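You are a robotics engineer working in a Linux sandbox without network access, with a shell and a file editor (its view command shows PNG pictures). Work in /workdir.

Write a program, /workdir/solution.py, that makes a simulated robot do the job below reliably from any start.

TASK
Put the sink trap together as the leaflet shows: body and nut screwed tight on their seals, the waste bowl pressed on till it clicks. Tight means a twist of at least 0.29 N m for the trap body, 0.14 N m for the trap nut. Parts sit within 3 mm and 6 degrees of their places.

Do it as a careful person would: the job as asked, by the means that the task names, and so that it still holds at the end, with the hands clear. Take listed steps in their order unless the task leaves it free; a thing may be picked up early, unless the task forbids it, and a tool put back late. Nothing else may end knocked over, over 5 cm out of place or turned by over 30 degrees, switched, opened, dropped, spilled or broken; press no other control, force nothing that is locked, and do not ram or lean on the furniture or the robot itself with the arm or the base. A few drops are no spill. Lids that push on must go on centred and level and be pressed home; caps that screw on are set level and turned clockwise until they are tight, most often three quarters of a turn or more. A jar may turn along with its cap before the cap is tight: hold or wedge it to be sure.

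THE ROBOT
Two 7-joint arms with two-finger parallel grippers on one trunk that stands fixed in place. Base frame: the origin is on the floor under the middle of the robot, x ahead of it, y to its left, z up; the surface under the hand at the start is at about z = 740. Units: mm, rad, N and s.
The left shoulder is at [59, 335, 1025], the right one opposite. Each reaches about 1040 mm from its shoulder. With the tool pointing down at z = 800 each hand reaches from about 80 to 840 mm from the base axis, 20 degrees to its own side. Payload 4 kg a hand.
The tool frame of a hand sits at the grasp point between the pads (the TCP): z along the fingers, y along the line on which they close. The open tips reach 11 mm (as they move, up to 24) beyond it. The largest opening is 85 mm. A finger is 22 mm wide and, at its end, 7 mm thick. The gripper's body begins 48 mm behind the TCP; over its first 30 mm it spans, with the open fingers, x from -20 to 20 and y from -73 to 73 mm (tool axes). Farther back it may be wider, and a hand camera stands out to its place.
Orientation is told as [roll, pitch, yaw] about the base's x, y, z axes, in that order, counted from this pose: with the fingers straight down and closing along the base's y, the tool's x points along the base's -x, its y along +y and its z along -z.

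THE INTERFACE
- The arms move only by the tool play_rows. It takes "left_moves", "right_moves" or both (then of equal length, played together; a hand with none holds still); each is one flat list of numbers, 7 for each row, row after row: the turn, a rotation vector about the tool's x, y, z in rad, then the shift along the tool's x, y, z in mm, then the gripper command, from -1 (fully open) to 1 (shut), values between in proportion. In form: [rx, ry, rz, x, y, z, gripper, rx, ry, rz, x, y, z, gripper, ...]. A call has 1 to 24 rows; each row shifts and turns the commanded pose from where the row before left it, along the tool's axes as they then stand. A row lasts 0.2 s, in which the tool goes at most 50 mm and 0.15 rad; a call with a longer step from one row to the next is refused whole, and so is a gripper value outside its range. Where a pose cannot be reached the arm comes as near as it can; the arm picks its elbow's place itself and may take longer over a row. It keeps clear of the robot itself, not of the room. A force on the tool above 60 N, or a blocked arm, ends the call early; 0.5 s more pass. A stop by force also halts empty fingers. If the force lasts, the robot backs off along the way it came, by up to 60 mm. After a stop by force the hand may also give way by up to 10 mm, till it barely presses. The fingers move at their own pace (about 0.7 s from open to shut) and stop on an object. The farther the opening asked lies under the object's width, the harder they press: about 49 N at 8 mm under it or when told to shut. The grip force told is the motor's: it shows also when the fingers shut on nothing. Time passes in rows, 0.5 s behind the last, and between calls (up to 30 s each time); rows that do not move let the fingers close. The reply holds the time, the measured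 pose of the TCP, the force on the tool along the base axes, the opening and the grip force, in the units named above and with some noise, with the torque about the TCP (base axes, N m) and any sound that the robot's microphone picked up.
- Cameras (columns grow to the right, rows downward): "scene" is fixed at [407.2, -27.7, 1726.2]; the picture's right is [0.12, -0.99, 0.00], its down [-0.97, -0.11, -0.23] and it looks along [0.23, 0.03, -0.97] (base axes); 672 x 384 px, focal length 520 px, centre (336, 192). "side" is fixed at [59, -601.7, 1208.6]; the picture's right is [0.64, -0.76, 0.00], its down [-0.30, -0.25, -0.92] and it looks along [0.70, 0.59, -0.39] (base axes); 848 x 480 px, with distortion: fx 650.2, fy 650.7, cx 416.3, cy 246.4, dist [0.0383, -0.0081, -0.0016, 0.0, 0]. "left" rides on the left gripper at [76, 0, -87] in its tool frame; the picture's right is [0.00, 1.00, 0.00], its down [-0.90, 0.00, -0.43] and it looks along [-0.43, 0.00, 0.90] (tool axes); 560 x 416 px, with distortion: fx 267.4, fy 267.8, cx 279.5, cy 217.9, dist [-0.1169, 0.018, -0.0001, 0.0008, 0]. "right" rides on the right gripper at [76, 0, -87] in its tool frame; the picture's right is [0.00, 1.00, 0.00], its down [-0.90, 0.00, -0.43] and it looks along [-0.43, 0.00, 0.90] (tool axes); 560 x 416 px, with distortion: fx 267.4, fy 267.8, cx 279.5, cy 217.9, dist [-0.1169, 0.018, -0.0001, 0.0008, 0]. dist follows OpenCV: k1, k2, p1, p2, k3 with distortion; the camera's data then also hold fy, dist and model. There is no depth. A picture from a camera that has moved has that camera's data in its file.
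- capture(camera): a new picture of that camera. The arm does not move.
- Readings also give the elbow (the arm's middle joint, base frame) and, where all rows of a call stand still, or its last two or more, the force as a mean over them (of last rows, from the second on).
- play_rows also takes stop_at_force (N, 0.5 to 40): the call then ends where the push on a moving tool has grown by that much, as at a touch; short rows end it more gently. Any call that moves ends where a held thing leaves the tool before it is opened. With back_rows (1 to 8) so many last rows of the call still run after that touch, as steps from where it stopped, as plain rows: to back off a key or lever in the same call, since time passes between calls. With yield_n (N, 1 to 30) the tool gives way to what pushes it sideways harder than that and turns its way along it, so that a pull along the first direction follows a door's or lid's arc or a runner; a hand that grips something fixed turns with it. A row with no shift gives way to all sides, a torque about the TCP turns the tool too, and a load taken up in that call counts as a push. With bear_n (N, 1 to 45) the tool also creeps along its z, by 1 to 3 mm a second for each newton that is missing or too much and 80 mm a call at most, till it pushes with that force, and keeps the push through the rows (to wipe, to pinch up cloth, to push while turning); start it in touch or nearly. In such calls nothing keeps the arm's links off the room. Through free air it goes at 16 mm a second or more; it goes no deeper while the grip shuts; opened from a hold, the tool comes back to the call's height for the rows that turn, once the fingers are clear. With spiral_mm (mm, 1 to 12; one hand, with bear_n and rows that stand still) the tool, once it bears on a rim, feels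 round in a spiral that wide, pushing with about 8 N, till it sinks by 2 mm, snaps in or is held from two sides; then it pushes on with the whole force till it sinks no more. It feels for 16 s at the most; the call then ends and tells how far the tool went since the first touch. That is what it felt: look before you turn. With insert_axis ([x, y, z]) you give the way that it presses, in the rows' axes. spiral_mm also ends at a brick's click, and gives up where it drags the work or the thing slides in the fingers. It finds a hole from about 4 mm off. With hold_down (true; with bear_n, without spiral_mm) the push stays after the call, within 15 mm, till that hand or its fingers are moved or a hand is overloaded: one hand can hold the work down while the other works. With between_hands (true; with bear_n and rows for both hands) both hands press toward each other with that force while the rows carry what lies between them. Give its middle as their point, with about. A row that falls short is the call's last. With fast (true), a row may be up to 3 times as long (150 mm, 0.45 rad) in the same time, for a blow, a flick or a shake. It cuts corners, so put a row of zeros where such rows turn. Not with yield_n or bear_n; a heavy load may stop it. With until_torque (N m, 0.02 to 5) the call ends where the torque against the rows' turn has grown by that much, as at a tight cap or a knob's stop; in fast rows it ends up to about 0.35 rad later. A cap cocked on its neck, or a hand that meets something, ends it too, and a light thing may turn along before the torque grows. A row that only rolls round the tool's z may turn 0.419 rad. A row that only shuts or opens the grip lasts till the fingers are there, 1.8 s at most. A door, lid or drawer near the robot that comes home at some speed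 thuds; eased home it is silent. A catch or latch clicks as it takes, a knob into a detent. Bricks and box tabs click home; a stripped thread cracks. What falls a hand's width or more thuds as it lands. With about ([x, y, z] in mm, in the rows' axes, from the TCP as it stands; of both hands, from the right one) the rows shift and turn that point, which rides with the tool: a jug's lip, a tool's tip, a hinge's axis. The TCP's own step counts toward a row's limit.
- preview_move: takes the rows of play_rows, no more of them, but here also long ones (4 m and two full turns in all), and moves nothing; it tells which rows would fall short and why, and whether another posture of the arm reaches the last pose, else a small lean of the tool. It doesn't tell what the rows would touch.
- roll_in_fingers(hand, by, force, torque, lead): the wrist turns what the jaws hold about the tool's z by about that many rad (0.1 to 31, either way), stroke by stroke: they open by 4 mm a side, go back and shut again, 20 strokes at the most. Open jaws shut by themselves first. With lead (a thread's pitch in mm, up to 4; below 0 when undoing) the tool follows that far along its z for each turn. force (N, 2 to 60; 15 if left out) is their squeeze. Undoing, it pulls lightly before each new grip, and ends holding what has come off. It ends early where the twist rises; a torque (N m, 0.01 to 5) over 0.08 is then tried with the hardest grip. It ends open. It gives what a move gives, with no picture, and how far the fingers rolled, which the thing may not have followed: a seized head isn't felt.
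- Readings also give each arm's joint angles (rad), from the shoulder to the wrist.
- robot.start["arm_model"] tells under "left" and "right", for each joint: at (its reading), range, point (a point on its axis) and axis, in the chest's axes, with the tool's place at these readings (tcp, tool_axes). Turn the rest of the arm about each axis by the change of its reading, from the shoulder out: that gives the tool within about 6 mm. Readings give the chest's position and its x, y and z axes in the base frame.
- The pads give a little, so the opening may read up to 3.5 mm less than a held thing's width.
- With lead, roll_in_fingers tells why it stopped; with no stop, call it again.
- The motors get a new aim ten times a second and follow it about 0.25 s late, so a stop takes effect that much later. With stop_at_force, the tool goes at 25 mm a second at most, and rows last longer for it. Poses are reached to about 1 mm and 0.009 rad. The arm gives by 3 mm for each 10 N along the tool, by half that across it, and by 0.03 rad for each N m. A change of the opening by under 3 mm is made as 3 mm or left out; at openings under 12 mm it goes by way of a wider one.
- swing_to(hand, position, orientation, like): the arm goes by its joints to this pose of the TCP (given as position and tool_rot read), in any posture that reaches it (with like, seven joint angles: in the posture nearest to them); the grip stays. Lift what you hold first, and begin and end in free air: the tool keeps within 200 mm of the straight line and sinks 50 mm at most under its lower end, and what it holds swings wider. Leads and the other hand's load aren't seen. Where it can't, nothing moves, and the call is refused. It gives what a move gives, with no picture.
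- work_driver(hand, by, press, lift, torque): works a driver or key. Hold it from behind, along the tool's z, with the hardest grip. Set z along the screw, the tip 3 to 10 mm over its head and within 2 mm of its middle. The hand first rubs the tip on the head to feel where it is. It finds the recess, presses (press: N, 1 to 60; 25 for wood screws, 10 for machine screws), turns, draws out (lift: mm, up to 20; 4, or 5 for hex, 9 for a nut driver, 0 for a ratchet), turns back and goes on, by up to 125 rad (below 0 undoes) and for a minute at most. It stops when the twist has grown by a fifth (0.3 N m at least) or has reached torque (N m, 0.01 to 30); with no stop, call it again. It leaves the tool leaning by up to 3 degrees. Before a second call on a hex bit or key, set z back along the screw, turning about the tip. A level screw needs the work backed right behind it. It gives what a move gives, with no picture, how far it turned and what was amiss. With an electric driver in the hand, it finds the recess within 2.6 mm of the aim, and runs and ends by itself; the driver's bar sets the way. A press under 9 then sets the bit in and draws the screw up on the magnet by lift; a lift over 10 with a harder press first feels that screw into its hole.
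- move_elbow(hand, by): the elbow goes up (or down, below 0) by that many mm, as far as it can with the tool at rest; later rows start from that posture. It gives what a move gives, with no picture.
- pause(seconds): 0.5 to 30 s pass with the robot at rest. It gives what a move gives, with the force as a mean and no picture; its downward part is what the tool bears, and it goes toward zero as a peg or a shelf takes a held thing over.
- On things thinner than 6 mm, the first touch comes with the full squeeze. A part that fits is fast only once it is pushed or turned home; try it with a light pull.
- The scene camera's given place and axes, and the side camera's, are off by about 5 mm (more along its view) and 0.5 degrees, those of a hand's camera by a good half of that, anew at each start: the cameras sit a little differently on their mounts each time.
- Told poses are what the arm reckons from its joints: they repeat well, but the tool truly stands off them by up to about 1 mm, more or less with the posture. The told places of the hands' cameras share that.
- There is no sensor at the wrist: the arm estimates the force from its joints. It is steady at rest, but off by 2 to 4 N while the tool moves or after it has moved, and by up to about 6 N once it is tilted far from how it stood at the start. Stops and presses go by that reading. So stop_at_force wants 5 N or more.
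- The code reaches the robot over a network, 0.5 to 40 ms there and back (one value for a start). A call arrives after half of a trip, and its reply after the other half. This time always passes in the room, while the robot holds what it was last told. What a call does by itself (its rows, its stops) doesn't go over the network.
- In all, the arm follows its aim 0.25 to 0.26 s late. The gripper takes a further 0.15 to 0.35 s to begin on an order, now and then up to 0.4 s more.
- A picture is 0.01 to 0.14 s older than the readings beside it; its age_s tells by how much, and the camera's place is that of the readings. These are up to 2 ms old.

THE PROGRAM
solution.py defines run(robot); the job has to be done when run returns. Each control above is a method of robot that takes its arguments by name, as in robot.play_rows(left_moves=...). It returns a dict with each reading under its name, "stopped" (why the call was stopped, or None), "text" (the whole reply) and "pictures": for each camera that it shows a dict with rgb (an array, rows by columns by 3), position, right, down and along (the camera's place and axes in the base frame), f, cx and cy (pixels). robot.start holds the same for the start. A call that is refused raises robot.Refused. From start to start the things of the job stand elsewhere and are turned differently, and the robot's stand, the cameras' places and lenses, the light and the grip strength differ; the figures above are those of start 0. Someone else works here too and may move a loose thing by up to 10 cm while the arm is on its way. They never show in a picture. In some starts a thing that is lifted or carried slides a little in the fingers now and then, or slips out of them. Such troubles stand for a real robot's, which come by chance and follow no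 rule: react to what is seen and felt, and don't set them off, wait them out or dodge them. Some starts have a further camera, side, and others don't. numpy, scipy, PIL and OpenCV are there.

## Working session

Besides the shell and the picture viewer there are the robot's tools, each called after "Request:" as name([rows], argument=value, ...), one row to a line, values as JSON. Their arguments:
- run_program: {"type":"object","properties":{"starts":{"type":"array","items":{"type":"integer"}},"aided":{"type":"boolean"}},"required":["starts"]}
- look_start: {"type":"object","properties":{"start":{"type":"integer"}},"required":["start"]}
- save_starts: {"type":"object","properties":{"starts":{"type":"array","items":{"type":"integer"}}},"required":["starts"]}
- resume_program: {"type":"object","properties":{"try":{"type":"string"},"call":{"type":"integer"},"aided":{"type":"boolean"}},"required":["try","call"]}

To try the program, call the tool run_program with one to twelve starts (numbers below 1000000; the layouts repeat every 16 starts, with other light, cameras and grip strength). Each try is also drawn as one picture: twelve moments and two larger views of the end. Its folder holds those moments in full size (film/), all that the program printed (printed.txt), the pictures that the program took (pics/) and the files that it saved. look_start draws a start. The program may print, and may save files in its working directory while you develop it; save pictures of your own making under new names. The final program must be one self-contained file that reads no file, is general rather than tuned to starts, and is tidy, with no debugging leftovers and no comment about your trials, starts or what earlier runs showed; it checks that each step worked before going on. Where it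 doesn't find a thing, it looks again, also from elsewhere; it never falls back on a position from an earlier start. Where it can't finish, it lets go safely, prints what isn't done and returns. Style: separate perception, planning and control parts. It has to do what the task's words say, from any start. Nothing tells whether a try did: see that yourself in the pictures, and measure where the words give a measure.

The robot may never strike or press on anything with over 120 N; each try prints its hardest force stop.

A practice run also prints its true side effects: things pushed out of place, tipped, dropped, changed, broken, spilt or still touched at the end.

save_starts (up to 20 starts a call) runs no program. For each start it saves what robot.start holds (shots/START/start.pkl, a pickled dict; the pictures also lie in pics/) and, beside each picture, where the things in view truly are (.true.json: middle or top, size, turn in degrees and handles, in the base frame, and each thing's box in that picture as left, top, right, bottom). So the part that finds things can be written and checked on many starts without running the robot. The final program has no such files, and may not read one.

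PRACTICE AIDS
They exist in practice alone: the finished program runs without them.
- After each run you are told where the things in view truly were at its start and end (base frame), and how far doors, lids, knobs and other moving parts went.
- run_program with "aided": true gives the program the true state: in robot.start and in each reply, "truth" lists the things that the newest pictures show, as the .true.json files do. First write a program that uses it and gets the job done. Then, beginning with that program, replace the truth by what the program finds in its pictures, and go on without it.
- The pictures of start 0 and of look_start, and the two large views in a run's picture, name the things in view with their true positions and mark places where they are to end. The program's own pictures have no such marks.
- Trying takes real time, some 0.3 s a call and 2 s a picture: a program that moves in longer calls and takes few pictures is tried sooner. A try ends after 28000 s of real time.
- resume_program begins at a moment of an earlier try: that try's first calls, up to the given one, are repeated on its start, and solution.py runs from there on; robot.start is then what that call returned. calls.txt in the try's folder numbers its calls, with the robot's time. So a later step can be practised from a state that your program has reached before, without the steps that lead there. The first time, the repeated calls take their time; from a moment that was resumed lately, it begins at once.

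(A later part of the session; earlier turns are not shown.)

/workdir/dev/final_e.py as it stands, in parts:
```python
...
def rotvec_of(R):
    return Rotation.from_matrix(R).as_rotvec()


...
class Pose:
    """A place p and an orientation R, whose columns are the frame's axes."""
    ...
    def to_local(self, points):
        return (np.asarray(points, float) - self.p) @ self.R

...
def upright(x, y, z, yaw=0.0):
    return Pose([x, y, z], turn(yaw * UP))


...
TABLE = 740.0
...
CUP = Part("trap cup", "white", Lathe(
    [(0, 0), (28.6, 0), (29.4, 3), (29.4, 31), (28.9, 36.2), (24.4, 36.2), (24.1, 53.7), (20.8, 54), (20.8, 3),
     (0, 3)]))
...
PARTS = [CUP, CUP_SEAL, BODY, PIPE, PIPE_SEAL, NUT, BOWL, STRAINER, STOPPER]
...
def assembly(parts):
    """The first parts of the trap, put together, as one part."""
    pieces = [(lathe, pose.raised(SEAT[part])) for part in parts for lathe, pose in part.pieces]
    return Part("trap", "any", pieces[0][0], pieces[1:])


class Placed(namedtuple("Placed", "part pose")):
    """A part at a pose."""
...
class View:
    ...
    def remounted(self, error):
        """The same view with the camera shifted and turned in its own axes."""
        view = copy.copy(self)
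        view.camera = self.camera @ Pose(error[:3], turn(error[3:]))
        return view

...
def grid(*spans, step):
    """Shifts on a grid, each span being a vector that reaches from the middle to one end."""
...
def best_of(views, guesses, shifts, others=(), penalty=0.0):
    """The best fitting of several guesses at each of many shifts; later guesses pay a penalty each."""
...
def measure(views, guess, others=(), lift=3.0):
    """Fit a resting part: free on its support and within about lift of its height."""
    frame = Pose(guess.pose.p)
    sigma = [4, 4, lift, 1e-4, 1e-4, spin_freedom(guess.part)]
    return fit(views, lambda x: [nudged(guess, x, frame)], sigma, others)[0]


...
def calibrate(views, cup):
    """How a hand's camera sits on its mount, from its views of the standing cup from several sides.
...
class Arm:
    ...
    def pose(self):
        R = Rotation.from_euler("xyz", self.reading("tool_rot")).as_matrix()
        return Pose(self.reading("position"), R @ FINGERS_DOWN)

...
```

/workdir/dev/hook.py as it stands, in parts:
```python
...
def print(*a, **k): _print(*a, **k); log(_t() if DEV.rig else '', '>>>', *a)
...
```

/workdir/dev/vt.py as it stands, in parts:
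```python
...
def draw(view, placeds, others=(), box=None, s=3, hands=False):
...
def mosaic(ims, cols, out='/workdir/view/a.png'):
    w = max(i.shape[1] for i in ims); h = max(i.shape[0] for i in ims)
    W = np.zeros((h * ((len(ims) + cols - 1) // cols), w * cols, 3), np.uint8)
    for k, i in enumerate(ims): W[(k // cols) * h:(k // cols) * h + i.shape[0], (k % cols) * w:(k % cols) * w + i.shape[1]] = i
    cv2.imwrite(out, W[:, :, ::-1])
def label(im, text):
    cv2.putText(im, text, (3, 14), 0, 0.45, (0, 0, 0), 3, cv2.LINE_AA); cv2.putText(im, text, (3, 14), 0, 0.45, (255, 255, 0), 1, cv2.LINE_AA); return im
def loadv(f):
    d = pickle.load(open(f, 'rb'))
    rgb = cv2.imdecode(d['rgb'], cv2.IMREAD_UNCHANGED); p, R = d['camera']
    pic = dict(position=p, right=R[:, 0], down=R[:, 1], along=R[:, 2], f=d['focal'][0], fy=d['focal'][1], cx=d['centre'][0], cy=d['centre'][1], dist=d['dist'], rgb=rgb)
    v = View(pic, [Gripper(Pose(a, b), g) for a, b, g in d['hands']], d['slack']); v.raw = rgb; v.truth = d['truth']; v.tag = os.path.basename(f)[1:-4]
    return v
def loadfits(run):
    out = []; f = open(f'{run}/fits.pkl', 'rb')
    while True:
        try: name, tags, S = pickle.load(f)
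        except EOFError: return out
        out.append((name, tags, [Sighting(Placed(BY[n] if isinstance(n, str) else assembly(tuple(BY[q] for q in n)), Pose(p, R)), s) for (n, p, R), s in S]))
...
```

```bash
cd /workdir && grep -E "_and_load|and_rider|=====|TROUBLE" runs/040_start8/log.txt | cut -c1-215 | head -50; sed -n 60,90p dev/vt.py; python3 - <<'EOF'
exec(open('/workdir/dev/vt.py').read())
import json
for run in ('040_start8', '096_start8'):
    fs = sorted(glob.glob(f'/workdir/runs/{run}/v*r.pkl'))
    for f in fs[2:16]:
        v = loadv(f); g = v.hands[1]
        print(run, v.tag, 'slack', v.slack, 'tool', g.pose.p, 'cam in tool', g.pose.to_local(v.camera.p), np.degrees(rotvec_of(g.pose.R.T @ v.camera.R)))
EOF
```

```text
[  1    1.1] ===== get_ready
[ 10   24.5] ===== set_out_cup
[ 52   98.0] ===== fit_cup_seal
[ 71  127.4]   _and_load 070l,071r 0.2s: trap 0.44 [422.   -2.5 739.8] tilt0.0 err[ 0.  -3.5 -0.2] tt0 || seal 0.73 [417.8   1.5 806.1] tilt1.6 err[-0.1 -0.5 -2.6] tt0
[ 75  129.5]   _and_load 074l,075r 0.2s: trap 0.65 [421.5   0.6 739.7] tilt0.0 err[-0.5 -0.4 -0.3] tt0 || seal 0.75 [421.8  -2.5 799.9] tilt0.5 err[-0.2 -0.5 -1.7] tt1
[ 78  130.6]   _and_load 077l,078r 0.2s: trap 0.65 [421.3   0.5 739.7] tilt0.0 err[-0.7 -0.5 -0.3] tt0 || seal 0.77 [421.3   1.1 798.3] tilt0.7 err[ 0.3  0.1 -1.4] tt1
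[ 83  134.8]   and_rider 082l,083r 0.2s: trap 0.77 [421.6   0.9 739.5] tilt0.0 err[-0.4 -0.1 -0.5] tt0 || seal 0.65 [421.8   1.5 775.9] tilt3.2 err[-0.3  0.4 -0.8] tt0
[ 96  149.1]   and_rider 095l,096r 0.2s: trap 0.72 [421.6   0.8 739.6] tilt0.0 err[-0.4 -0.2 -0.4] tt0 || seal 0.64 [421.7   1.3 775.4] tilt3.2 err[-0.3  0.1 -1.3] tt0
[ 97  150.3] ===== fit_body
        try: name, tags, S = pickle.load(f)
        except EOFError: return out
        out.append((name, tags, [Sighting(Placed(BY[n] if isinstance(n, str) else assembly(tuple(BY[q] for q in n)), Pose(p, R)), s) for (n, p, R), s in S]))
def _dec(x):
    if isinstance(x, tuple) and x[0] == 'Placed': return Placed(BY[x[1]] if isinstance(x[1], str) else assembly(tuple(BY[q] for q in x[1])), Pose(x[2], x[3]))
    if isinstance(x, tuple) and x[0] == 'Pose': return Pose(x[1], x[2])
    if isinstance(x, tuple) and x[0] == 'Part': return BY[x[1]]
    if isinstance(x, list): return [_dec(q) for q in x]
    return x
def loadargs(run):
    out = []; f = open(f'{run}/args.pkl', 'rb')
    while True:
        try: name, tags, a, k = pickle.load(f)
        except EOFError: return out
        out.append((name, tags, _dec(a), {q: _dec(w) for q, w in k.items()}))
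def terr(pl, truth):
    name = pl.part.name if pl.part.name != 'trap' else 'trap cup'
    t = truth.get(name)
    if not t: return np.full(3, np.nan), np.nan
    c = np.array(t['centre'], float); mid = pl.middle if pl.part.name != 'trap' else pl.pose.p + [0, 0, 27]
    if name == 'trap body': mid = pl.pose.to_world([13.5, 0, 37])
    return mid - c, t['tilt']
040_start8 015r slack 2.0 tool [628.5 -31.8 890. ] cam in tool [ 77.1    0.47 -86.2 ] [-20.01 -19.99  88.5 ]
040_start8 019r slack 2.0 tool [628.6 -31.3 814.7] cam in tool [ 76.83   0.57 -86.16] [-19.88 -19.95  88.52]
040_start8 030r slack 2.0 tool [420.2   0.9 890.4] cam in tool [ 76.66   0.58 -85.67] [-19.93 -19.99  88.44]
040_start8 032r slack 2.0 tool [489.6  -2.9 831. ] cam in tool [ 76.6    0.07 -86.3 ] [-19.91 -19.98  88.48]
040_start8 034r slack 2.0 tool [418.6  -2.7 832.6] cam in tool [ 76.64   0.35 -86.43] [-19.93 -20.01  88.48]
040_start8 036r slack 2.0 tool [419.5  -2.9 832.3] cam in tool [ 76.57  -0.62 -86.15] [-19.95 -20.05  88.51]
040_start8 038r slack 2.0 tool [419.5  -2.8 832.2] cam in tool [ 75.69  -0.39 -86.05] [-20.07 -20.07  88.43]
040_start8 071r slack 1.0 tool [ 416.  -112.8  830. ] cam in tool [ 73.85   2.63 -92.38] [-20.03 -19.94  88.44]
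040_start8 075r slack 1.0 tool [ 416.  -112.8  830. ] cam in tool [ 73.85   2.73 -92.38] [-20.02 -19.94  88.44]
040_start8 078r slack 1.0 tool [ 416.  -112.7  830. ] cam in tool [ 73.83   2.73 -92.48] [-20.02 -19.94  88.44]
040_start8 083r slack 1.0 tool [ 416.  -112.8  830. ] cam in tool [ 73.85   2.73 -92.38] [-20.02 -19.94  88.44]
040_start8 096r slack 1.0 tool [ 416.  -112.7  830. ] cam in tool [ 73.83   2.63 -92.48] [-20.02 -19.94  88.44]
096_start8 015r slack 2.0 tool [628.1 -31.  890.3] cam in tool [ 76.57   0.32 -86.35] [-19.88 -20.07  88.44]
096_start8 019r slack 2.0 tool [628.9 -31.2 815.3] cam in tool [ 76.93   0.68 -86.16] [-19.9  -19.99  88.54]
096_start8 051r slack 2.0 tool [430.7   2.  889.7] cam in tool [ 76.8    0.53 -86.3 ] [-19.91 -19.96  88.48]
096_start8 053r slack 2.0 tool [503.7  -3.2 831.1] cam in tool [ 76.95   0.36 -86.19] [-19.97 -20.    88.54]
096_start8 055r slack 2.0 tool [433.4  -2.1 832.7] cam in tool [ 77.07   0.3  -86.09] [-20.   -19.97  88.45]
096_start8 057r slack 2.0 tool [433.8  -2.6 832.3] cam in tool [ 76.98  -0.68 -86.4 ] [-19.91 -20.07  88.42]
096_start8 059r slack 2.0 tool [433.9  -2.6 832.1] cam in tool [ 75.99  -0.74 -86.42] [-20.06 -20.04  88.45]
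096_start8 078r slack 1.0 tool [ 433.3 -117.5  830.4] cam in tool [ 73.37   3.07 -93.06] [-19.92 -19.98  88.46]
096_start8 084r slack 1.0 tool [ 433.4 -117.4  830.4] cam in tool [ 73.37   2.97 -93.06] [-19.92 -19.99  88.46]
096_start8 087r slack 1.0 tool [ 433.4 -117.4  830.4] cam in tool [ 73.37   2.97 -93.06] [-19.92 -19.99  88.46]
096_start8 092r slack 1.0 tool [ 433.4 -117.4  830.4] cam in tool [ 73.37   2.97 -93.06] [-19.91 -19.99  88.46]
096_start8 106r slack 1.0 tool [ 433.4 -117.4  830.4] cam in tool [ 73.37   2.97 -93.06] [-19.92 -19.99  88.46]
096_start8 123r slack 1.0 tool [ 433.4 -117.4  830.4] cam in tool [ 73.37   2.8  -93.06] [-20.  -19.9  88.5]
096_start8 130r slack 1.0 tool [ 433.4 -117.4  830.4] cam in tool [ 73.37   2.89 -93.06] [-19.96 -19.95  88.48]
```

```bash
cd /workdir && cat > dev/h1.py <<'EOF'
exec(open('/workdir/dev/vt.py').read())
run = '/workdir/runs/096_start8'
F = {tuple(t): S for n, t, S in loadfits(run)}
ims = []
for tags in (('086l', '087r'), ('140l', '141r'), ('293l', '294r'), ('461l', '462r')):
    S = F[tags]
    for t in tags:
        v = loadv(f'{run}/v{t}.pkl'); ims.append(label(draw(v, [s.placed for s in S], s=390), t))
mosaic(ims, 4, '/workdir/dev/out.png')
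for t in ('086l', '087r'):
    v = loadv(f'{run}/v{t}.pkl'); print(t, v.focal, v.centre, v.distortion)
EOF
python3 dev/h1.py; cat runs/096_start8/pics/000_right.json; echo; cat runs/096_start8/pics/000_left.json; echo; cat start0/pics/000_right.json
```

```text
086l [267.4 267.8] [279.5 217.9] [-0.12  0.02 -0.    0.    0.  ]
087r [267.4 267.8] [279.5 217.9] [-0.12  0.02 -0.    0.    0.  ]
{"position": [391.5, -275.9, 1151.0], "right": [0.0019, 1.0, -0.0019], "down": [0.9041, -0.0009, 0.4273], "along": [0.4273, -0.0025, -0.9041], "f": 267.4, "cx": 279.5, "cy": 217.9, "fy": 267.8, "dist": [-0.1169, 0.018, -0.0001, 0.0008, 0], "model": "radial", "age_s": 0.124}
{"position": [426.7, 204.5, 1121.2], "right": [0.0006, 1.0, 0.0001], "down": [0.9032, -0.0005, 0.4293], "along": [0.4293, -0.0002, -0.9032], "f": 267.4, "cx": 279.5, "cy": 217.9, "fy": 267.8, "dist": [-0.1169, 0.018, -0.0001, 0.0008, 0], "model": "radial", "age_s": 0.112}
{"position": [402.9, -254.4, 1114.2], "right": [0.0005, 1.0, -0.0012], "down": [0.9018, 0.0001, 0.4323], "along": [0.4323, -0.0013, -0.9018], "f": 267.4, "cx": 279.5, "cy": 217.9, "fy": 267.8, "dist": [-0.1169, 0.018, -0.0001, 0.0008, 0], "model": "radial", "age_s": 0.028}
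```

View /workdir/dev/out.png

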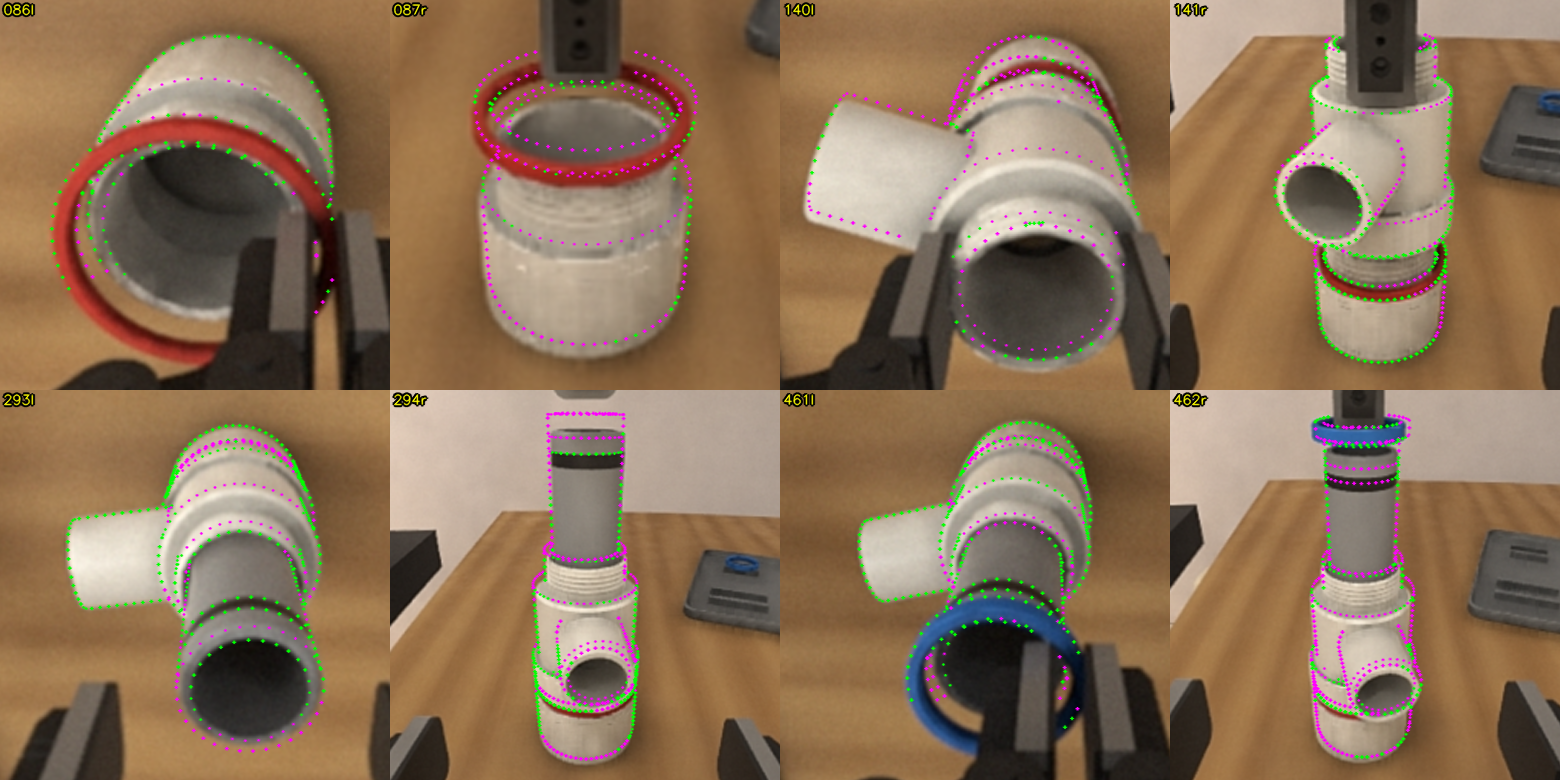

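```bash
cd /workdir && cat > dev/h2.py <<'EOF'
exec(open('/workdir/dev/vt.py').read())
from multiprocessing import Pool
def one(run):
    try: F = loadfits(run)
    except Exception: return []
    out = []
    for side, nfit in (('r', 1), ('r', 4), ('l', 5)):
        c = [(t, S) for n, t, S in F if n in ('find_trap_and_load', 'find_trap_and_rider') and t[1].endswith(side) and len(S[0].placed.part.pieces) == len(assembly(tuple(PARTS[:nfit])).pieces)]
        if not c: continue
        t, S = c[-1 if nfit == 1 else 0]
        try: v = loadv(f'{run}/v{t[1]}.pkl')
        except Exception: continue
        tc = v.truth.get('trap cup')
        if not tc or v.slack != 1.0: continue
        trap = Placed(S[0].placed.part, Pose([*tc['centre'][:2], TABLE], S[0].placed.pose.R))
        rough = best_of([v], [trap], grid([8, 0, 0], [0, 8, 0], [0, 0, 8], step=1.0), [S[1].placed])
        v.slack = 0.01
        s = measure([v], rough, [S[1].placed], lift=4.0)
        out.append((os.path.basename(run), side, nfit, t[1], s.placed.pose.p - trap.pose.p, s.score, S[0].score))
    return out
runs = sorted(r for r in glob.glob('/workdir/runs/*') if os.path.exists(r + '/fits.pkl') and int(os.path.basename(r)[:3]) >= 30)
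with Pool(6) as p:
    for o in p.map(one, runs):
        if o: print(o[0][0].ljust(14), ' | '.join(f'{s}{n} {d.round(1)} {sc:.2f}/{s0:.2f}' for _, s, n, t, d, sc, s0 in o))
EOF
nproc; timeout 550 python3 dev/h2.py 2>&1 | cut -c1-170
```

```text
2
multiprocessing.pool.RemoteTraceback: 
"""
Traceback (most recent call last):
  File "/workdir/dev/h2.py", line 8, in one
    c = [(t, S) for n, t, S in F if n in ('find_trap_and_load', 'find_trap_and_rider') and t[1].endswith(side) and len(S[0].placed.part.pieces) == len(assembly(tuple(PART
                                                                                           ~^^^
IndexError: list index out of range
"""

The above exception was the direct cause of the following exception:

Traceback (most recent call last):
  File "/workdir/dev/h2.py", line 23, in <module>
    for o in p.map(one, runs):
             ~~~~~^^^^^^^^^^^
IndexError: list index out of range
```

```bash
cd /workdir && sed -i "s/and t\[1\].endswith(side)/and len(t) > 1 and t[1].endswith(side)/; s/Pool(6)/Pool(2)/" dev/h2.py && timeout 550 python3 dev/h2.py 2>&1 | cut -c1-170
```

```text
031_start5     r1 [-0.2 -0.4 -1.1] 0.78/0.80
034_start5     r4 [-0.5 -1.7  0.2] 0.71/0.66 | l5 [-0.1 -0.2 -0. ] 0.50/0.58
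035_start0     r1 [-1.2  1.2 -1.8] 0.79/0.79 | r4 [-1.1  1.  -1.1] 0.69/0.69 | l5 [-0.   0.1  0.1] 0.64/0.70
035_start3     r1 [-0.4  0.1 -0.8] 0.74/0.76 | r4 [0.  0.1 0.1] 0.63/0.62
037_start0     r4 [-1.1  1.  -1.2] 0.69/0.69
038_start0     r1 [-0.9  1.1 -1.6] 0.80/0.79 | r4 [-0.2  0.7 -1.2] 0.68/0.65 | l5 [-0.3  1.2  0.2] 0.64/0.68
038_start1     r1 [-1.8 -0.8 -1.2] 0.77/0.79
038_start10    r1 [-1.   1.3 -0.5] 0.79/0.79 | r4 [-0.1  0.6  0.2] 0.66/0.63 | l5 [0.3 1.2 0.2] 0.62/0.64
038_start11    r1 [ 0.6 -0.  -0.5] 0.78/0.78
038_start12    r1 [ 0.1  0.2 -1.5] 0.77/0.79 | r4 [ 0.  -0.6 -1.3] 0.65/0.61 | l5 [ 0.3 -0.1  0.1] 0.64/0.64
038_start2     r1 [-0.1 -2.  -0.8] 0.77/0.77 | r4 [-1.  -1.5 -0.6] 0.63/0.62 | l5 [ 0.4  0.5 -0.1] 0.63/0.64
038_start3     r1 [ 0.2  0.3 -0.6] 0.76/0.76 | r4 [-0.1 -0.2 -0.6] 0.63/0.63 | l5 [-0.4  1.5  0.1] 0.66/0.64
038_start4     r1 [-1.9 -1.  -1. ] 0.79/0.79 | r4 [-1.6 -1.2 -0.3] 0.67/0.60 | l5 [0.4 0.1 0. ] 0.62/0.67
038_start6     r1 [-1.1  0.1 -0.8] 0.73/0.76
038_start7     r1 [-0.5 -2.5 -1.3] 0.80/0.78
038_start9     r1 [ 0.1 -0.8 -0.5] 0.76/0.76 | r4 [ 0.6 -0.6 -0.4] 0.62/0.63 | l5 [0.9 0.6 0.8] 0.67/0.64
040_start11    r1 [ 0.8  0.4 -0.5] 0.79/0.79
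040_start3     r1 [-0.7  0.5 -0.9] 0.76/0.77
040_start6     r1 [-0.2  0.4 -0.9] 0.75/0.74
040_start8     r1 [-1.6  0.5 -5.1] 0.78/0.72
041_start11    r1 [ 0.5  0.4 -0.6] 0.79/0.78
042_start11    r1 [ 1.  -1.3 -0.5] 0.78/0.78 | r4 [ 1.  -0.5 -0. ] 0.68/0.64 | l5 [0.3 2.3 0.9] 0.57/0.60
042_start6     r1 [-0.3 -0.8 -0.6] 0.76/0.75 | r4 [ 0.2 -0.1 -1.2] 0.62/0.58 | l5 [-0.3  1.6  1.2] 0.55/0.57
043_start16    r1 [ 0.5 -2.1 -0.8] 0.75/0.77 | r4 [-0.5 -1.7 -1. ] 0.63/0.62 | l5 [ 1.2  1.1 -0.4] 0.68/0.66
043_start17    r1 [-1.8  0.5 -1.3] 0.81/0.80 | r4 [-1.2 -1.  -0.2] 0.68/0.64 | l5 [-0.3  0.4 -0.1] 0.64/0.65
043_start18    r1 [ 1.7 -0.5 -1.3] 0.76/0.77 | r4 [ 1.3 -1.2 -0.4] 0.67/0.66 | l5 [0.9 1.  0.9] 0.61/0.64
043_start19    r1 [ 0.3  0.2 -0.7] 0.80/0.77 | r4 [ 0.8 -0.  -0.6] 0.66/0.65 | l5 [0.9 2.  0.6] 0.61/0.63
043_start20    r1 [ 1.1 -0.7 -2.1] 0.77/0.78 | r4 [ 0.7 -0.4 -1.4] 0.63/0.63 | l5 [-0.3  0.4  0. ] 0.65/0.66
043_start21    r1 [-0.3 -1.5 -1. ] 0.77/0.78 | r4 [ 0.  -1.4  0.1] 0.68/0.67 | l5 [0.  0.8 0.4] 0.65/0.68
043_start23    r1 [ 1.  -0.4 -1.4] 0.79/0.79 | r4 [ 1.4 -1.7 -1. ] 0.68/0.63 | l5 [0.3 2.  0.5] 0.61/0.62
043_start24    r1 [-0.8 -1.9 -1.1] 0.73/0.76 | r4 [-0.6 -2.1 -0.7] 0.67/0.64 | l5 [0.  1.6 0.7] 0.62/0.58
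043_start25    r1 [-1.  -0.6 -0.1] 0.70/0.75 | r4 [-0.7 -0.  -0.3] 0.65/0.65 | l5 [-0.1  1.3  0.7] 0.67/0.62
043_start29    r1 [-0.1  0.4 -1. ] 0.80/0.80 | r4 [-0.5 -0.2 -0.4] 0.67/0.66 | l5 [-0.   0.3 -0.2] 0.67/0.67
043_start30    r1 [-0.1 -1.8 -1.1] 0.77/0.77 | r4 [-1.  -1.4 -0.8] 0.64/0.61 | l5 [ 0.2  1.3 -0.1] 0.58/0.56
043_start31    r1 [ 1.3 -0.5 -0.2] 0.77/0.79 | r4 [ 1.3 -0.6  0.1] 0.62/0.65 | l5 [ 0.1  0.7 -0.7] 0.64/0.64
044_start32    r1 [ 0.2  0.4 -1.1] 0.76/0.79
044_start33    r1 [-1.4 -1.3 -1.4] 0.77/0.80 | r4 [-1.1 -1.8 -1.2] 0.65/0.65 | l5 [0.6 1.1 0.1] 0.62/0.62
044_start34    r1 [-3.9  0.6 -0.7] 0.77/0.57
044_start35    r1 [-0.7 -1.4  0.3] 0.75/0.79 | r4 [-1.  -1.  -0.4] 0.63/0.61 | l5 [0.4 1.1 0.7] 0.59/0.60
044_start36    r1 [-0.1 -0.  -1.2] 0.77/0.75 | r4 [-0.6 -0.4 -0.7] 0.68/0.64
044_start37    r1 [-1.2 -1.2 -1.1] 0.80/0.81
044_start38    r1 [-0.2  0.6 -1.4] 0.77/0.79 | r4 [ 0.2  0.4 -0.6] 0.69/0.67 | l5 [-0.4  1.   0.4] 0.61/0.64
044_start39    r1 [-2.3 -0.9 -0.7] 0.74/0.78 | r4 [-1.9 -1.  -0.6] 0.67/0.63 | l5 [-0.1  2.9  0.3] 0.58/0.61
044_start42    r1 [-1.1  0.4 -0.8] 0.81/0.82 | r4 [-0.6  0.4 -0. ] 0.67/0.67 | l5 [ 0.3  0.2 -0.5] 0.67/0.71
044_start43    r1 [ 0.2 -0.1 -0.8] 0.77/0.77 | r4 [-0.4 -0.9 -0.5] 0.67/0.65 | l5 [-0.8  0.4  0.1] 0.58/0.62
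044_start44    r1 [ 0.5  0.4 -1.5] 0.78/0.79 | r4 [ 0.3  0.  -1. ] 0.66/0.64 | l5 [-0.4  0.3  0.1] 0.63/0.67
044_start47    r1 [ 0.4 -1.2 -1.1] 0.74/0.75 | r4 [ 0.3 -1.9 -0.3] 0.64/0.61 | l5 [0.2 0.8 0.5] 0.65/0.63
045_start32    r1 [ 0.5  0.3 -1. ] 0.78/0.80
049_start32    r1 [ 0. -0. -1.] 0.78/0.79
050_start32    r1 [ 0.7  0.7 -1.5] 0.77/0.79
051_start37    r1 [-0.7 -0.5 -1.4] 0.82/0.83
052_start36    r4 [-0.7 -0.2 -0.6] 0.65/0.63
053_start33    l5 [0.6 1.1 0.2] 0.62/0.62
056_start105   r4 [ 0.7 -0.6 -0.9] 0.62/0.65
057_start104   r4 [ 1.1 -1.5  0.9] 0.63/0.63
058_start107   r4 [ 0.1 -2.  -0.2] 0.59/0.64
059_start105   r4 [ 0.7 -0.6 -1.1] 0.62/0.65
060_start104   r4 [ 0.9 -1.7  0.9] 0.63/0.63
061_start107   r4 [ 0.1 -2.3 -0.3] 0.60/0.64
062_start105   r4 [ 0.7 -0.6 -1.1] 0.62/0.65
063_start104   r4 [ 0.9 -1.6  0.9] 0.63/0.63
064_start107   r4 [ 0.1 -2.3 -0.4] 0.60/0.64
065_start105   r4 [ 0.7 -0.6 -1.1] 0.63/0.65
066_start105   r4 [ 0.7 -0.6 -1. ] 0.64/0.65
067_start104   r4 [ 0.8 -0.9 -0. ] 0.64/0.64
068_start107   r4 [ 0.1 -2.1 -0.5] 0.62/0.65
069_start105   r4 [ 0.7 -0.6 -1. ] 0.64/0.65
070_start104   r4 [ 0.9 -1.  -0.1] 0.64/0.63
071_start107   r4 [ 0.1 -2.2 -0.4] 0.63/0.65
072_start105   r4 [ 0.7 -0.7 -0.9] 0.64/0.64
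073_start104   r4 [ 0.9 -0.9 -0. ] 0.64/0.64
074_start107   r4 [ 0.1 -2.2 -0.4] 0.62/0.65
076_start105   r4 [ 0.7 -0.7 -0.9] 0.64/0.65
077_start104   r4 [ 0.9 -1.  -0. ] 0.64/0.64
078_start107   r4 [ 0.1 -2.2 -0.4] 0.63/0.65
079_start101   r1 [-2.3 -0.5 -0.3] 0.79/0.79 | r4 [-1.3 -1.3  0.2] 0.65/0.62 | l5 [-0.2  2.7  0.2] 0.58/0.60
079_start104   r1 [ 0.5 -0.2 -0.4] 0.76/0.79 | r4 [ 0.7 -1.   0.1] 0.64/0.66 | l5 [-0.   0.6 -0.3] 0.66/0.67
079_start105   r1 [ 1.1 -1.2 -1.2] 0.72/0.75 | r4 [ 0.7 -0.6 -0.9] 0.64/0.64 | l5 [0.8 0.7 0.5] 0.63/0.59
079_start107   r1 [ 0.9 -2.5 -0.3] 0.76/0.80 | r4 [ 0.8 -2.  -0.6] 0.63/0.66 | l5 [-0.8  1.   0.1] 0.64/0.63
079_start109   r1 [ 0.2 -0.1 -0.9] 0.75/0.76 | r4 [ 0.2 -0.6 -0.2] 0.65/0.63 | l5 [ 0.5 -0.2  0.9] 0.65/0.63
079_start110   r1 [ 0.3 -0.6 -1.6] 0.75/0.77 | r4 [ 0.6 -1.  -0.8] 0.61/0.63 | l5 [0.4 1.  0.7] 0.66/0.63
090_start110   r4 [ 0.3 -1.3 -0.6] 0.65/0.64
091_start110   r4 [ 0.3 -0.8 -1.2] 0.63/0.64
096_start1     r1 [-0.6 -1.5 -0.9] 0.77/0.78 | r4 [-1.3 -1.2 -0.9] 0.63/0.63 | l5 [-0.3  0.   0.7] 0.61/0.61
096_start10    r1 [-0.2  1.4 -0.2] 0.80/0.79 | r4 [-0.6  0.7  0.1] 0.67/0.66 | l5 [0.4 1.  0.1] 0.60/0.65
096_start12    r1 [-0.4 -0.  -1.5] 0.75/0.77 | r4 [-0.3 -0.3 -0.8] 0.65/0.64 | l5 [0.4 0.5 0.1] 0.65/0.67
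096_start3     r1 [-0.6  0.8 -0.8] 0.79/0.78 | r4 [-0.   0.3 -0.3] 0.65/0.65 | l5 [-0.9  2.   0.3] 0.67/0.66
096_start6     r1 [-0.4 -0.6 -0.7] 0.76/0.75 | r4 [-0.5 -0.8 -1.1] 0.62/0.57 | l5 [0.  1.9 0.8] 0.54/0.56
096_start8     r1 [-1.9  0.5 -5.4] 0.77/0.59 | r4 [-1.2 -0.6 -4.4] 0.65/0.46
```

```bash
cd /workdir && cat > dev/h3.py <<'EOF'
exec(open('/workdir/dev/vt.py').read())
run = '/workdir/runs/096_start8'
ims = []
for tags in (('053r', '055r', '057r', '059r'), ('041l', '043l', '045l', '047l')):
    V = [loadv(f'{run}/v{t}.pkl') for t in tags]
    tc = V[-1].truth['trap cup']; cup = Placed(CUP, upright(*tc['centre'][:2], TABLE)); print('truth', tc['centre'])
    shifts = grid([14, 0, 0], [0, 14, 0], [0, 0, 12], step=1.2)
    for v in V:
        s = measure([v], best_of([v], [cup], shifts)); d = s.placed.pose.p - cup.pose.p
        g = v.hands[1 if v.tag.endswith('r') else 0]
        print(v.tag, 'apparent', d, 'in camera axes', -d @ v.camera.R, 'in tool axes', -d @ g.pose.R, round(s.score, 2))
    M, sc = calibrate(V, cup); print('mount', M[:3], np.degrees(M[3:]), sc)
    for v in V:
        w = v.remounted(M); w.slack = 0.01; s = measure([w], cup); print('  after', v.tag, s.placed.pose.p - cup.pose.p, round(s.score, 2))
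        ims.append(label(draw(w, [s.placed], s=390), v.tag))
mosaic(ims, 4, '/workdir/dev/out.png')
EOF
python3 dev/h3.py; grep -E "^\[ ?(5[0-9]|6[0-9]|7[0-8]) .* r n" runs/096_start8/moves.txt | cut -c1-230; echo; grep -E "^\[ ?([3-7][0-9]) .* r n" runs/096_start12/moves.txt | cut -c1-230 | tail -8
```

```text
truth [436.0, 1.0, 767.0]
053r apparent [-2.37 -3.   -7.21] in camera axes [ 3.06  5.21 -5.49] in tool axes [-2.35  3.05 -7.2 ] 0.62
055r apparent [-1.97 -3.5  -6.6 ] in camera axes [ 3.51  4.64 -5.09] in tool axes [-2.    3.5  -6.59] 0.78
057r apparent [-3.56  1.35 -7.17] in camera axes [ 3.45  4.54 -5.78] in tool axes [-1.61  3.46 -7.17] 0.68
059r apparent [ 1.38  3.44 -6.8 ] in camera axes [ 3.22  4.58 -5.35] in tool axes [-1.82  3.22 -6.81] 0.77
mount [ 3.3   4.85 -5.23] [ 0.06 -0.03 -0.05] 0.7317460591160474
  after 053r [-0.37  0.24  0.18] 0.62
  after 055r [ 0.07 -0.3  -0.13] 0.78
  after 057r [-0.24 -0.31 -0.35] 0.68
  after 059r [-0.09 -0.01  0.16] 0.77
truth [436.0, 1.0, 767.0]
041l apparent [-5.47  2.55  0.58] in camera axes [-2.55  4.69  2.87] in tool axes [-5.46 -2.56  0.58] 0.68
043l apparent [-4.98  1.91  1.13] in camera axes [-1.9   4.    3.17] in tool axes [-4.98 -1.91  1.14] 0.75
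045l apparent [-2.63 -3.77  0.29] in camera axes [-2.36  3.44  1.95] in tool axes [-3.94 -2.37  0.29] 0.76
047l apparent [ 3.63 -2.27  0.3 ] in camera axes [-1.74  3.41  1.95] in tool axes [-3.91 -1.75  0.29] 0.73
mount [-2.27  3.2   2.48] [-0.23  0.15  0.05] 0.7424366979833964
  after 041l [-0.9   0.71 -0.1 ] 0.71
  after 043l [-0.43 -0.03  0.46] 0.76
  after 045l [-0.54  0.58 -0.24] 0.77
  after 047l [-0.47  0.23 -0.08] 0.75
[ 50  101.8] play r n20  [430.7, 2.0, 889.7] [-0.002, 0.0, 0.0] F[-0.3, -0.3, -0.2] T0.1 g83.8   j[0.237, 0.77, -0.866, 1.538, 0.627, 1.131, 1.902]
[ 52  103.3] play r n5  [503.7, -3.2, 831.1] [0.007, 0.004, 0.002] F[-1.0, -0.9, 0.3] T0.06 g83.8   j[0.22, 0.935, -0.803, 1.396, 0.698, 1.101, 2.012]
[ 54  104.7] play r n4  [433.4, -2.1, 832.7] [0.0, -0.005, 0.0] F[1.0, -3.8, 1.4] T0.21 g83.8   j[0.244, 0.846, -0.824, 1.613, 0.716, 1.004, 1.841]
[ 56  109.7] swin r n0  [433.8, -2.6, 832.3] [0.002, 0.0, -1.496] F[-1.1, -1.7, 0.3] T0.14 g83.8   j[0.258, 0.836, -0.792, 1.609, 0.682, 0.991, 0.372]
[ 58  114.6] swin r n0  [433.9, -2.6, 832.1] [0.0, 0.005, -3.0] F[1.1, -1.5, -2.1] T0.07 g83.8   j[0.29, 0.812, -0.73, 1.613, 0.634, 0.963, -1.094]
[ 60  124.0] swin r n0  [434.3, -2.9, 832.3] [0.002, 0.002, 0.0] F[0.9, -1.0, -1.3] T0.06 g83.8   j[0.283, 0.815, -0.735, 1.609, 0.63, 0.969, 1.911]
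[ 61  125.9] paus r n0 {'seconds': 0.5} [434.1, -3.0, 832.1] [0.002, 0.002, 0.0] F[0.8, -0.9, -1.3] T0.07 g83.8   j[0.283, 0.815, -0.735, 1.609, 0.63, 0.969, 1.911]
[ 62  130.1] play r n18  [459.1, -249.8, 1000.3] [-0.002, -0.002, 0.002] F[1.5, 0.2, -0.4] T0.12 g83.8   j[-0.489, 0.449, -0.997, 1.658, 0.396, 1.251, 2.553]
[ 63  133.9] swin r n0  [420.0, -240.6, 979.4] [-0.011, 1.274, -1.583] F[-1.5, -2.3, 0.6] T-0.1 g83.8   j[-0.995, 0.84, -0.712, 1.948, -0.71, 1.175, 2.409]
[ 64  136.0] play r n7  [433.0, -117.1, 830.1] [0.012, 1.419, -1.555] F[-0.5, -3.4, 1.6] T0.1 g83.8   j[-0.763, 1.381, -0.728, 1.963, -0.845, 0.768, 2.777]

[ 30   49.2] play r n2  [430.9, -399.5, 1008.2] [-0.004, -0.003, 0.0] F[-2.0, -0.2, 1.4] T-0.03 g85.0   j[-0.967, 0.375, -1.059, 1.731, 0.349, 1.234, 2.962]
[ 31   50.2] play r n2  [430.4, -399.8, 999.6] [-0.004, -0.003, 0.0] F[-1.8, -0.4, 1.4] T0.19 g85.0   j[-0.997, 0.414, -1.124, 1.751, 0.4, 1.227, 2.909]
[ 32   51.2] paus r n0 {'seconds': 0.5} [430.4, -399.8, 999.7] [-0.004, -0.003, 0.0] F[-1.8, -0.6, 1.6] T0.21 g85.0   j[-0.997, 0.414, -1.122, 1.751, 0.398, 1.227, 2.911]
[ 72  125.4] play r n19  [419.0, 0.5, 890.6] [0.002, -0.006, -0.002] F[-2.5, 0.9, 2.3] T0.21 g85.0   j[0.244, 0.74, -0.853, 1.581, 0.611, 1.1, 1.89]
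[ 74  127.0] play r n5  [491.6, 1.2, 832.0] [0.0, 0.003, 0.005] F[-3.4, -1.6, 2.3] T0.09 g85.0   j[0.243, 0.918, -0.785, 1.419, 0.682, 1.089, 1.997]
[ 76  128.3] play r n4  [422.2, 0.5, 832.7] [0.0, -0.002, 0.005] F[-1.1, -0.6, -1.0] T0.04 g85.0   j[0.272, 0.824, -0.791, 1.634, 0.681, 0.977, 1.848]
[ 78  133.3] swin r n0  [421.9, 0.8, 832.4] [-0.002, 0.0, -1.496] F[-3.0, -0.9, 0.7] T0.09 g85.0   j[0.286, 0.815, -0.764, 1.632, 0.656, 0.969, 0.367]
```

View /workdir/dev/out.png

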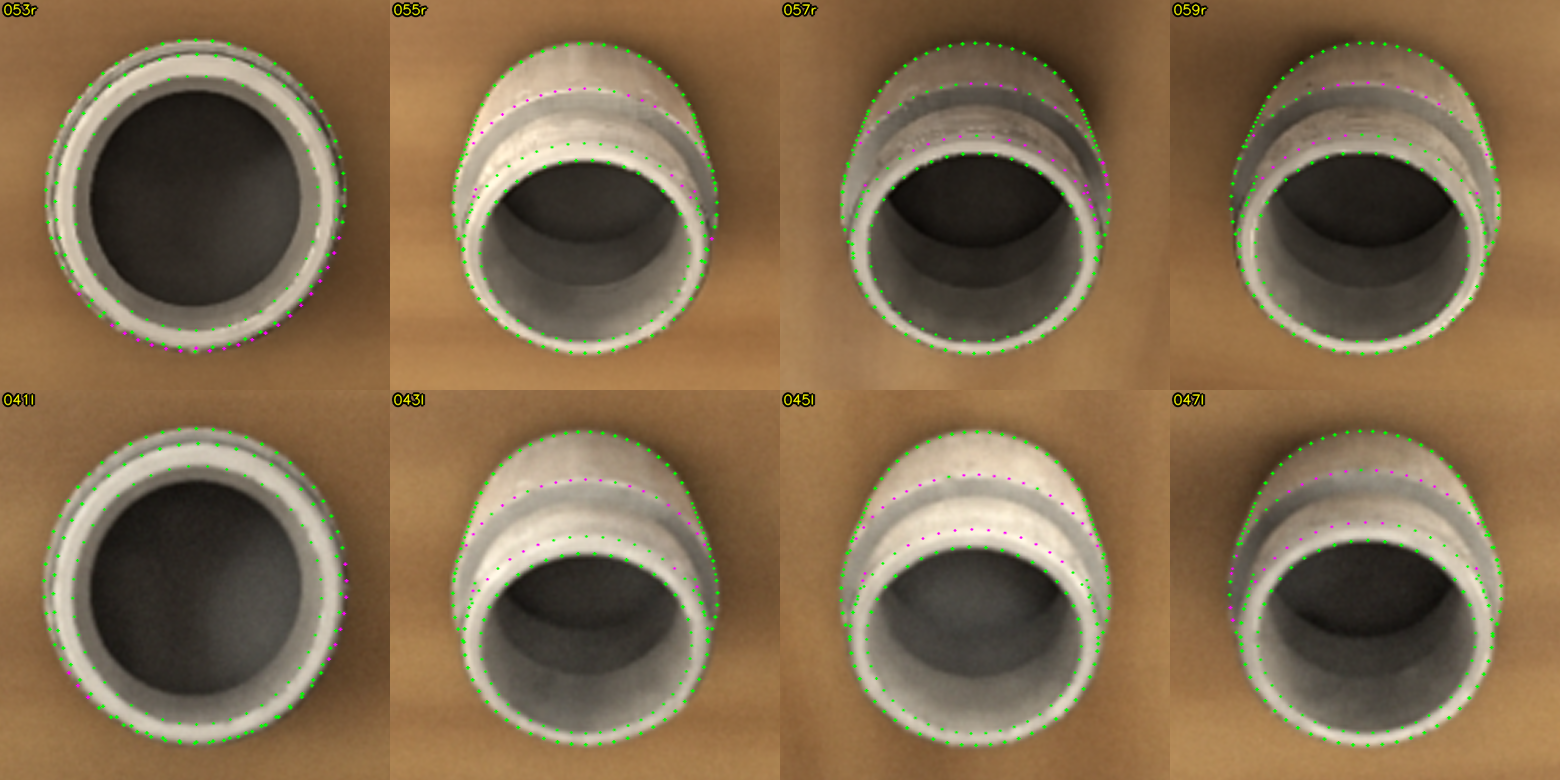

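```bash
cd /workdir; ls; ls dev; wc -l src/*; cmp solution.py dev/final_d.py && echo same_as_d
```

```text
dev
pics
runs
shots
solution.py
src
start0
view
ba.py
base.py
build.py
c1.py
c2.py
c3.py
c4.py
cams.pkl
case.py
crop.py
cu.py
e1.py
e10.py
e11.py
e12.py
e13.py
e14.py
e15.py
e16.py
e17.py
e18.py
e19.py
e2.py
e20.py
e21.py
e22.py
e23.py
e24.py
e3.py
e4.py
e5.py
e6.py
e7.py
e8.py
e9.py
ed.py
f1.py
final_a.py
final_b.py
final_c.py
final_d.py
final_e.py
g1.py
g2.pkl
g2.py
g3.py
g4.py
geo.py
h1.py
h2.py
h3.py
hook.py
ik.py
last.sh
lint.py
m1.py
m2.py
m3.py
m4.py
mkstate.py
mos.py
off.py
out.png
pics.py
q.sh
queue.json
seg.sh
sf.py
showfit.py
src_v1
src_v2
src_v3
src_v4
src_v5
src_v6
src_v7
src_v8
t1.py
t2.py
t3.py
t4.py
t5.py
t6.py
t7.py
t8.py
t9.py
vt.py
vv.py
x_bowl.py
x_common.py
x_det.py
x_drop.py
x_gauge.py
x_gauge1.py
x_lean.py
x_log.py
x_play.py
x_probe.py
x_ring.py
x_seal1.py
x_seal2.py
x_seal3.py
x_settle.py
x_stuck.py
x_stuck2.py
x_twist.py
    13 src/00_head.py
   109 src/10_geometry.py
   270 src/20_models.py
   219 src/30_vision.py
   221 src/35_find.py
   134 src/38_bench.py
   259 src/40_control.py
   336 src/50_plan.py
   502 src/55_skills.py
   259 src/60_job.py
  2322 total
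same_as_d
```

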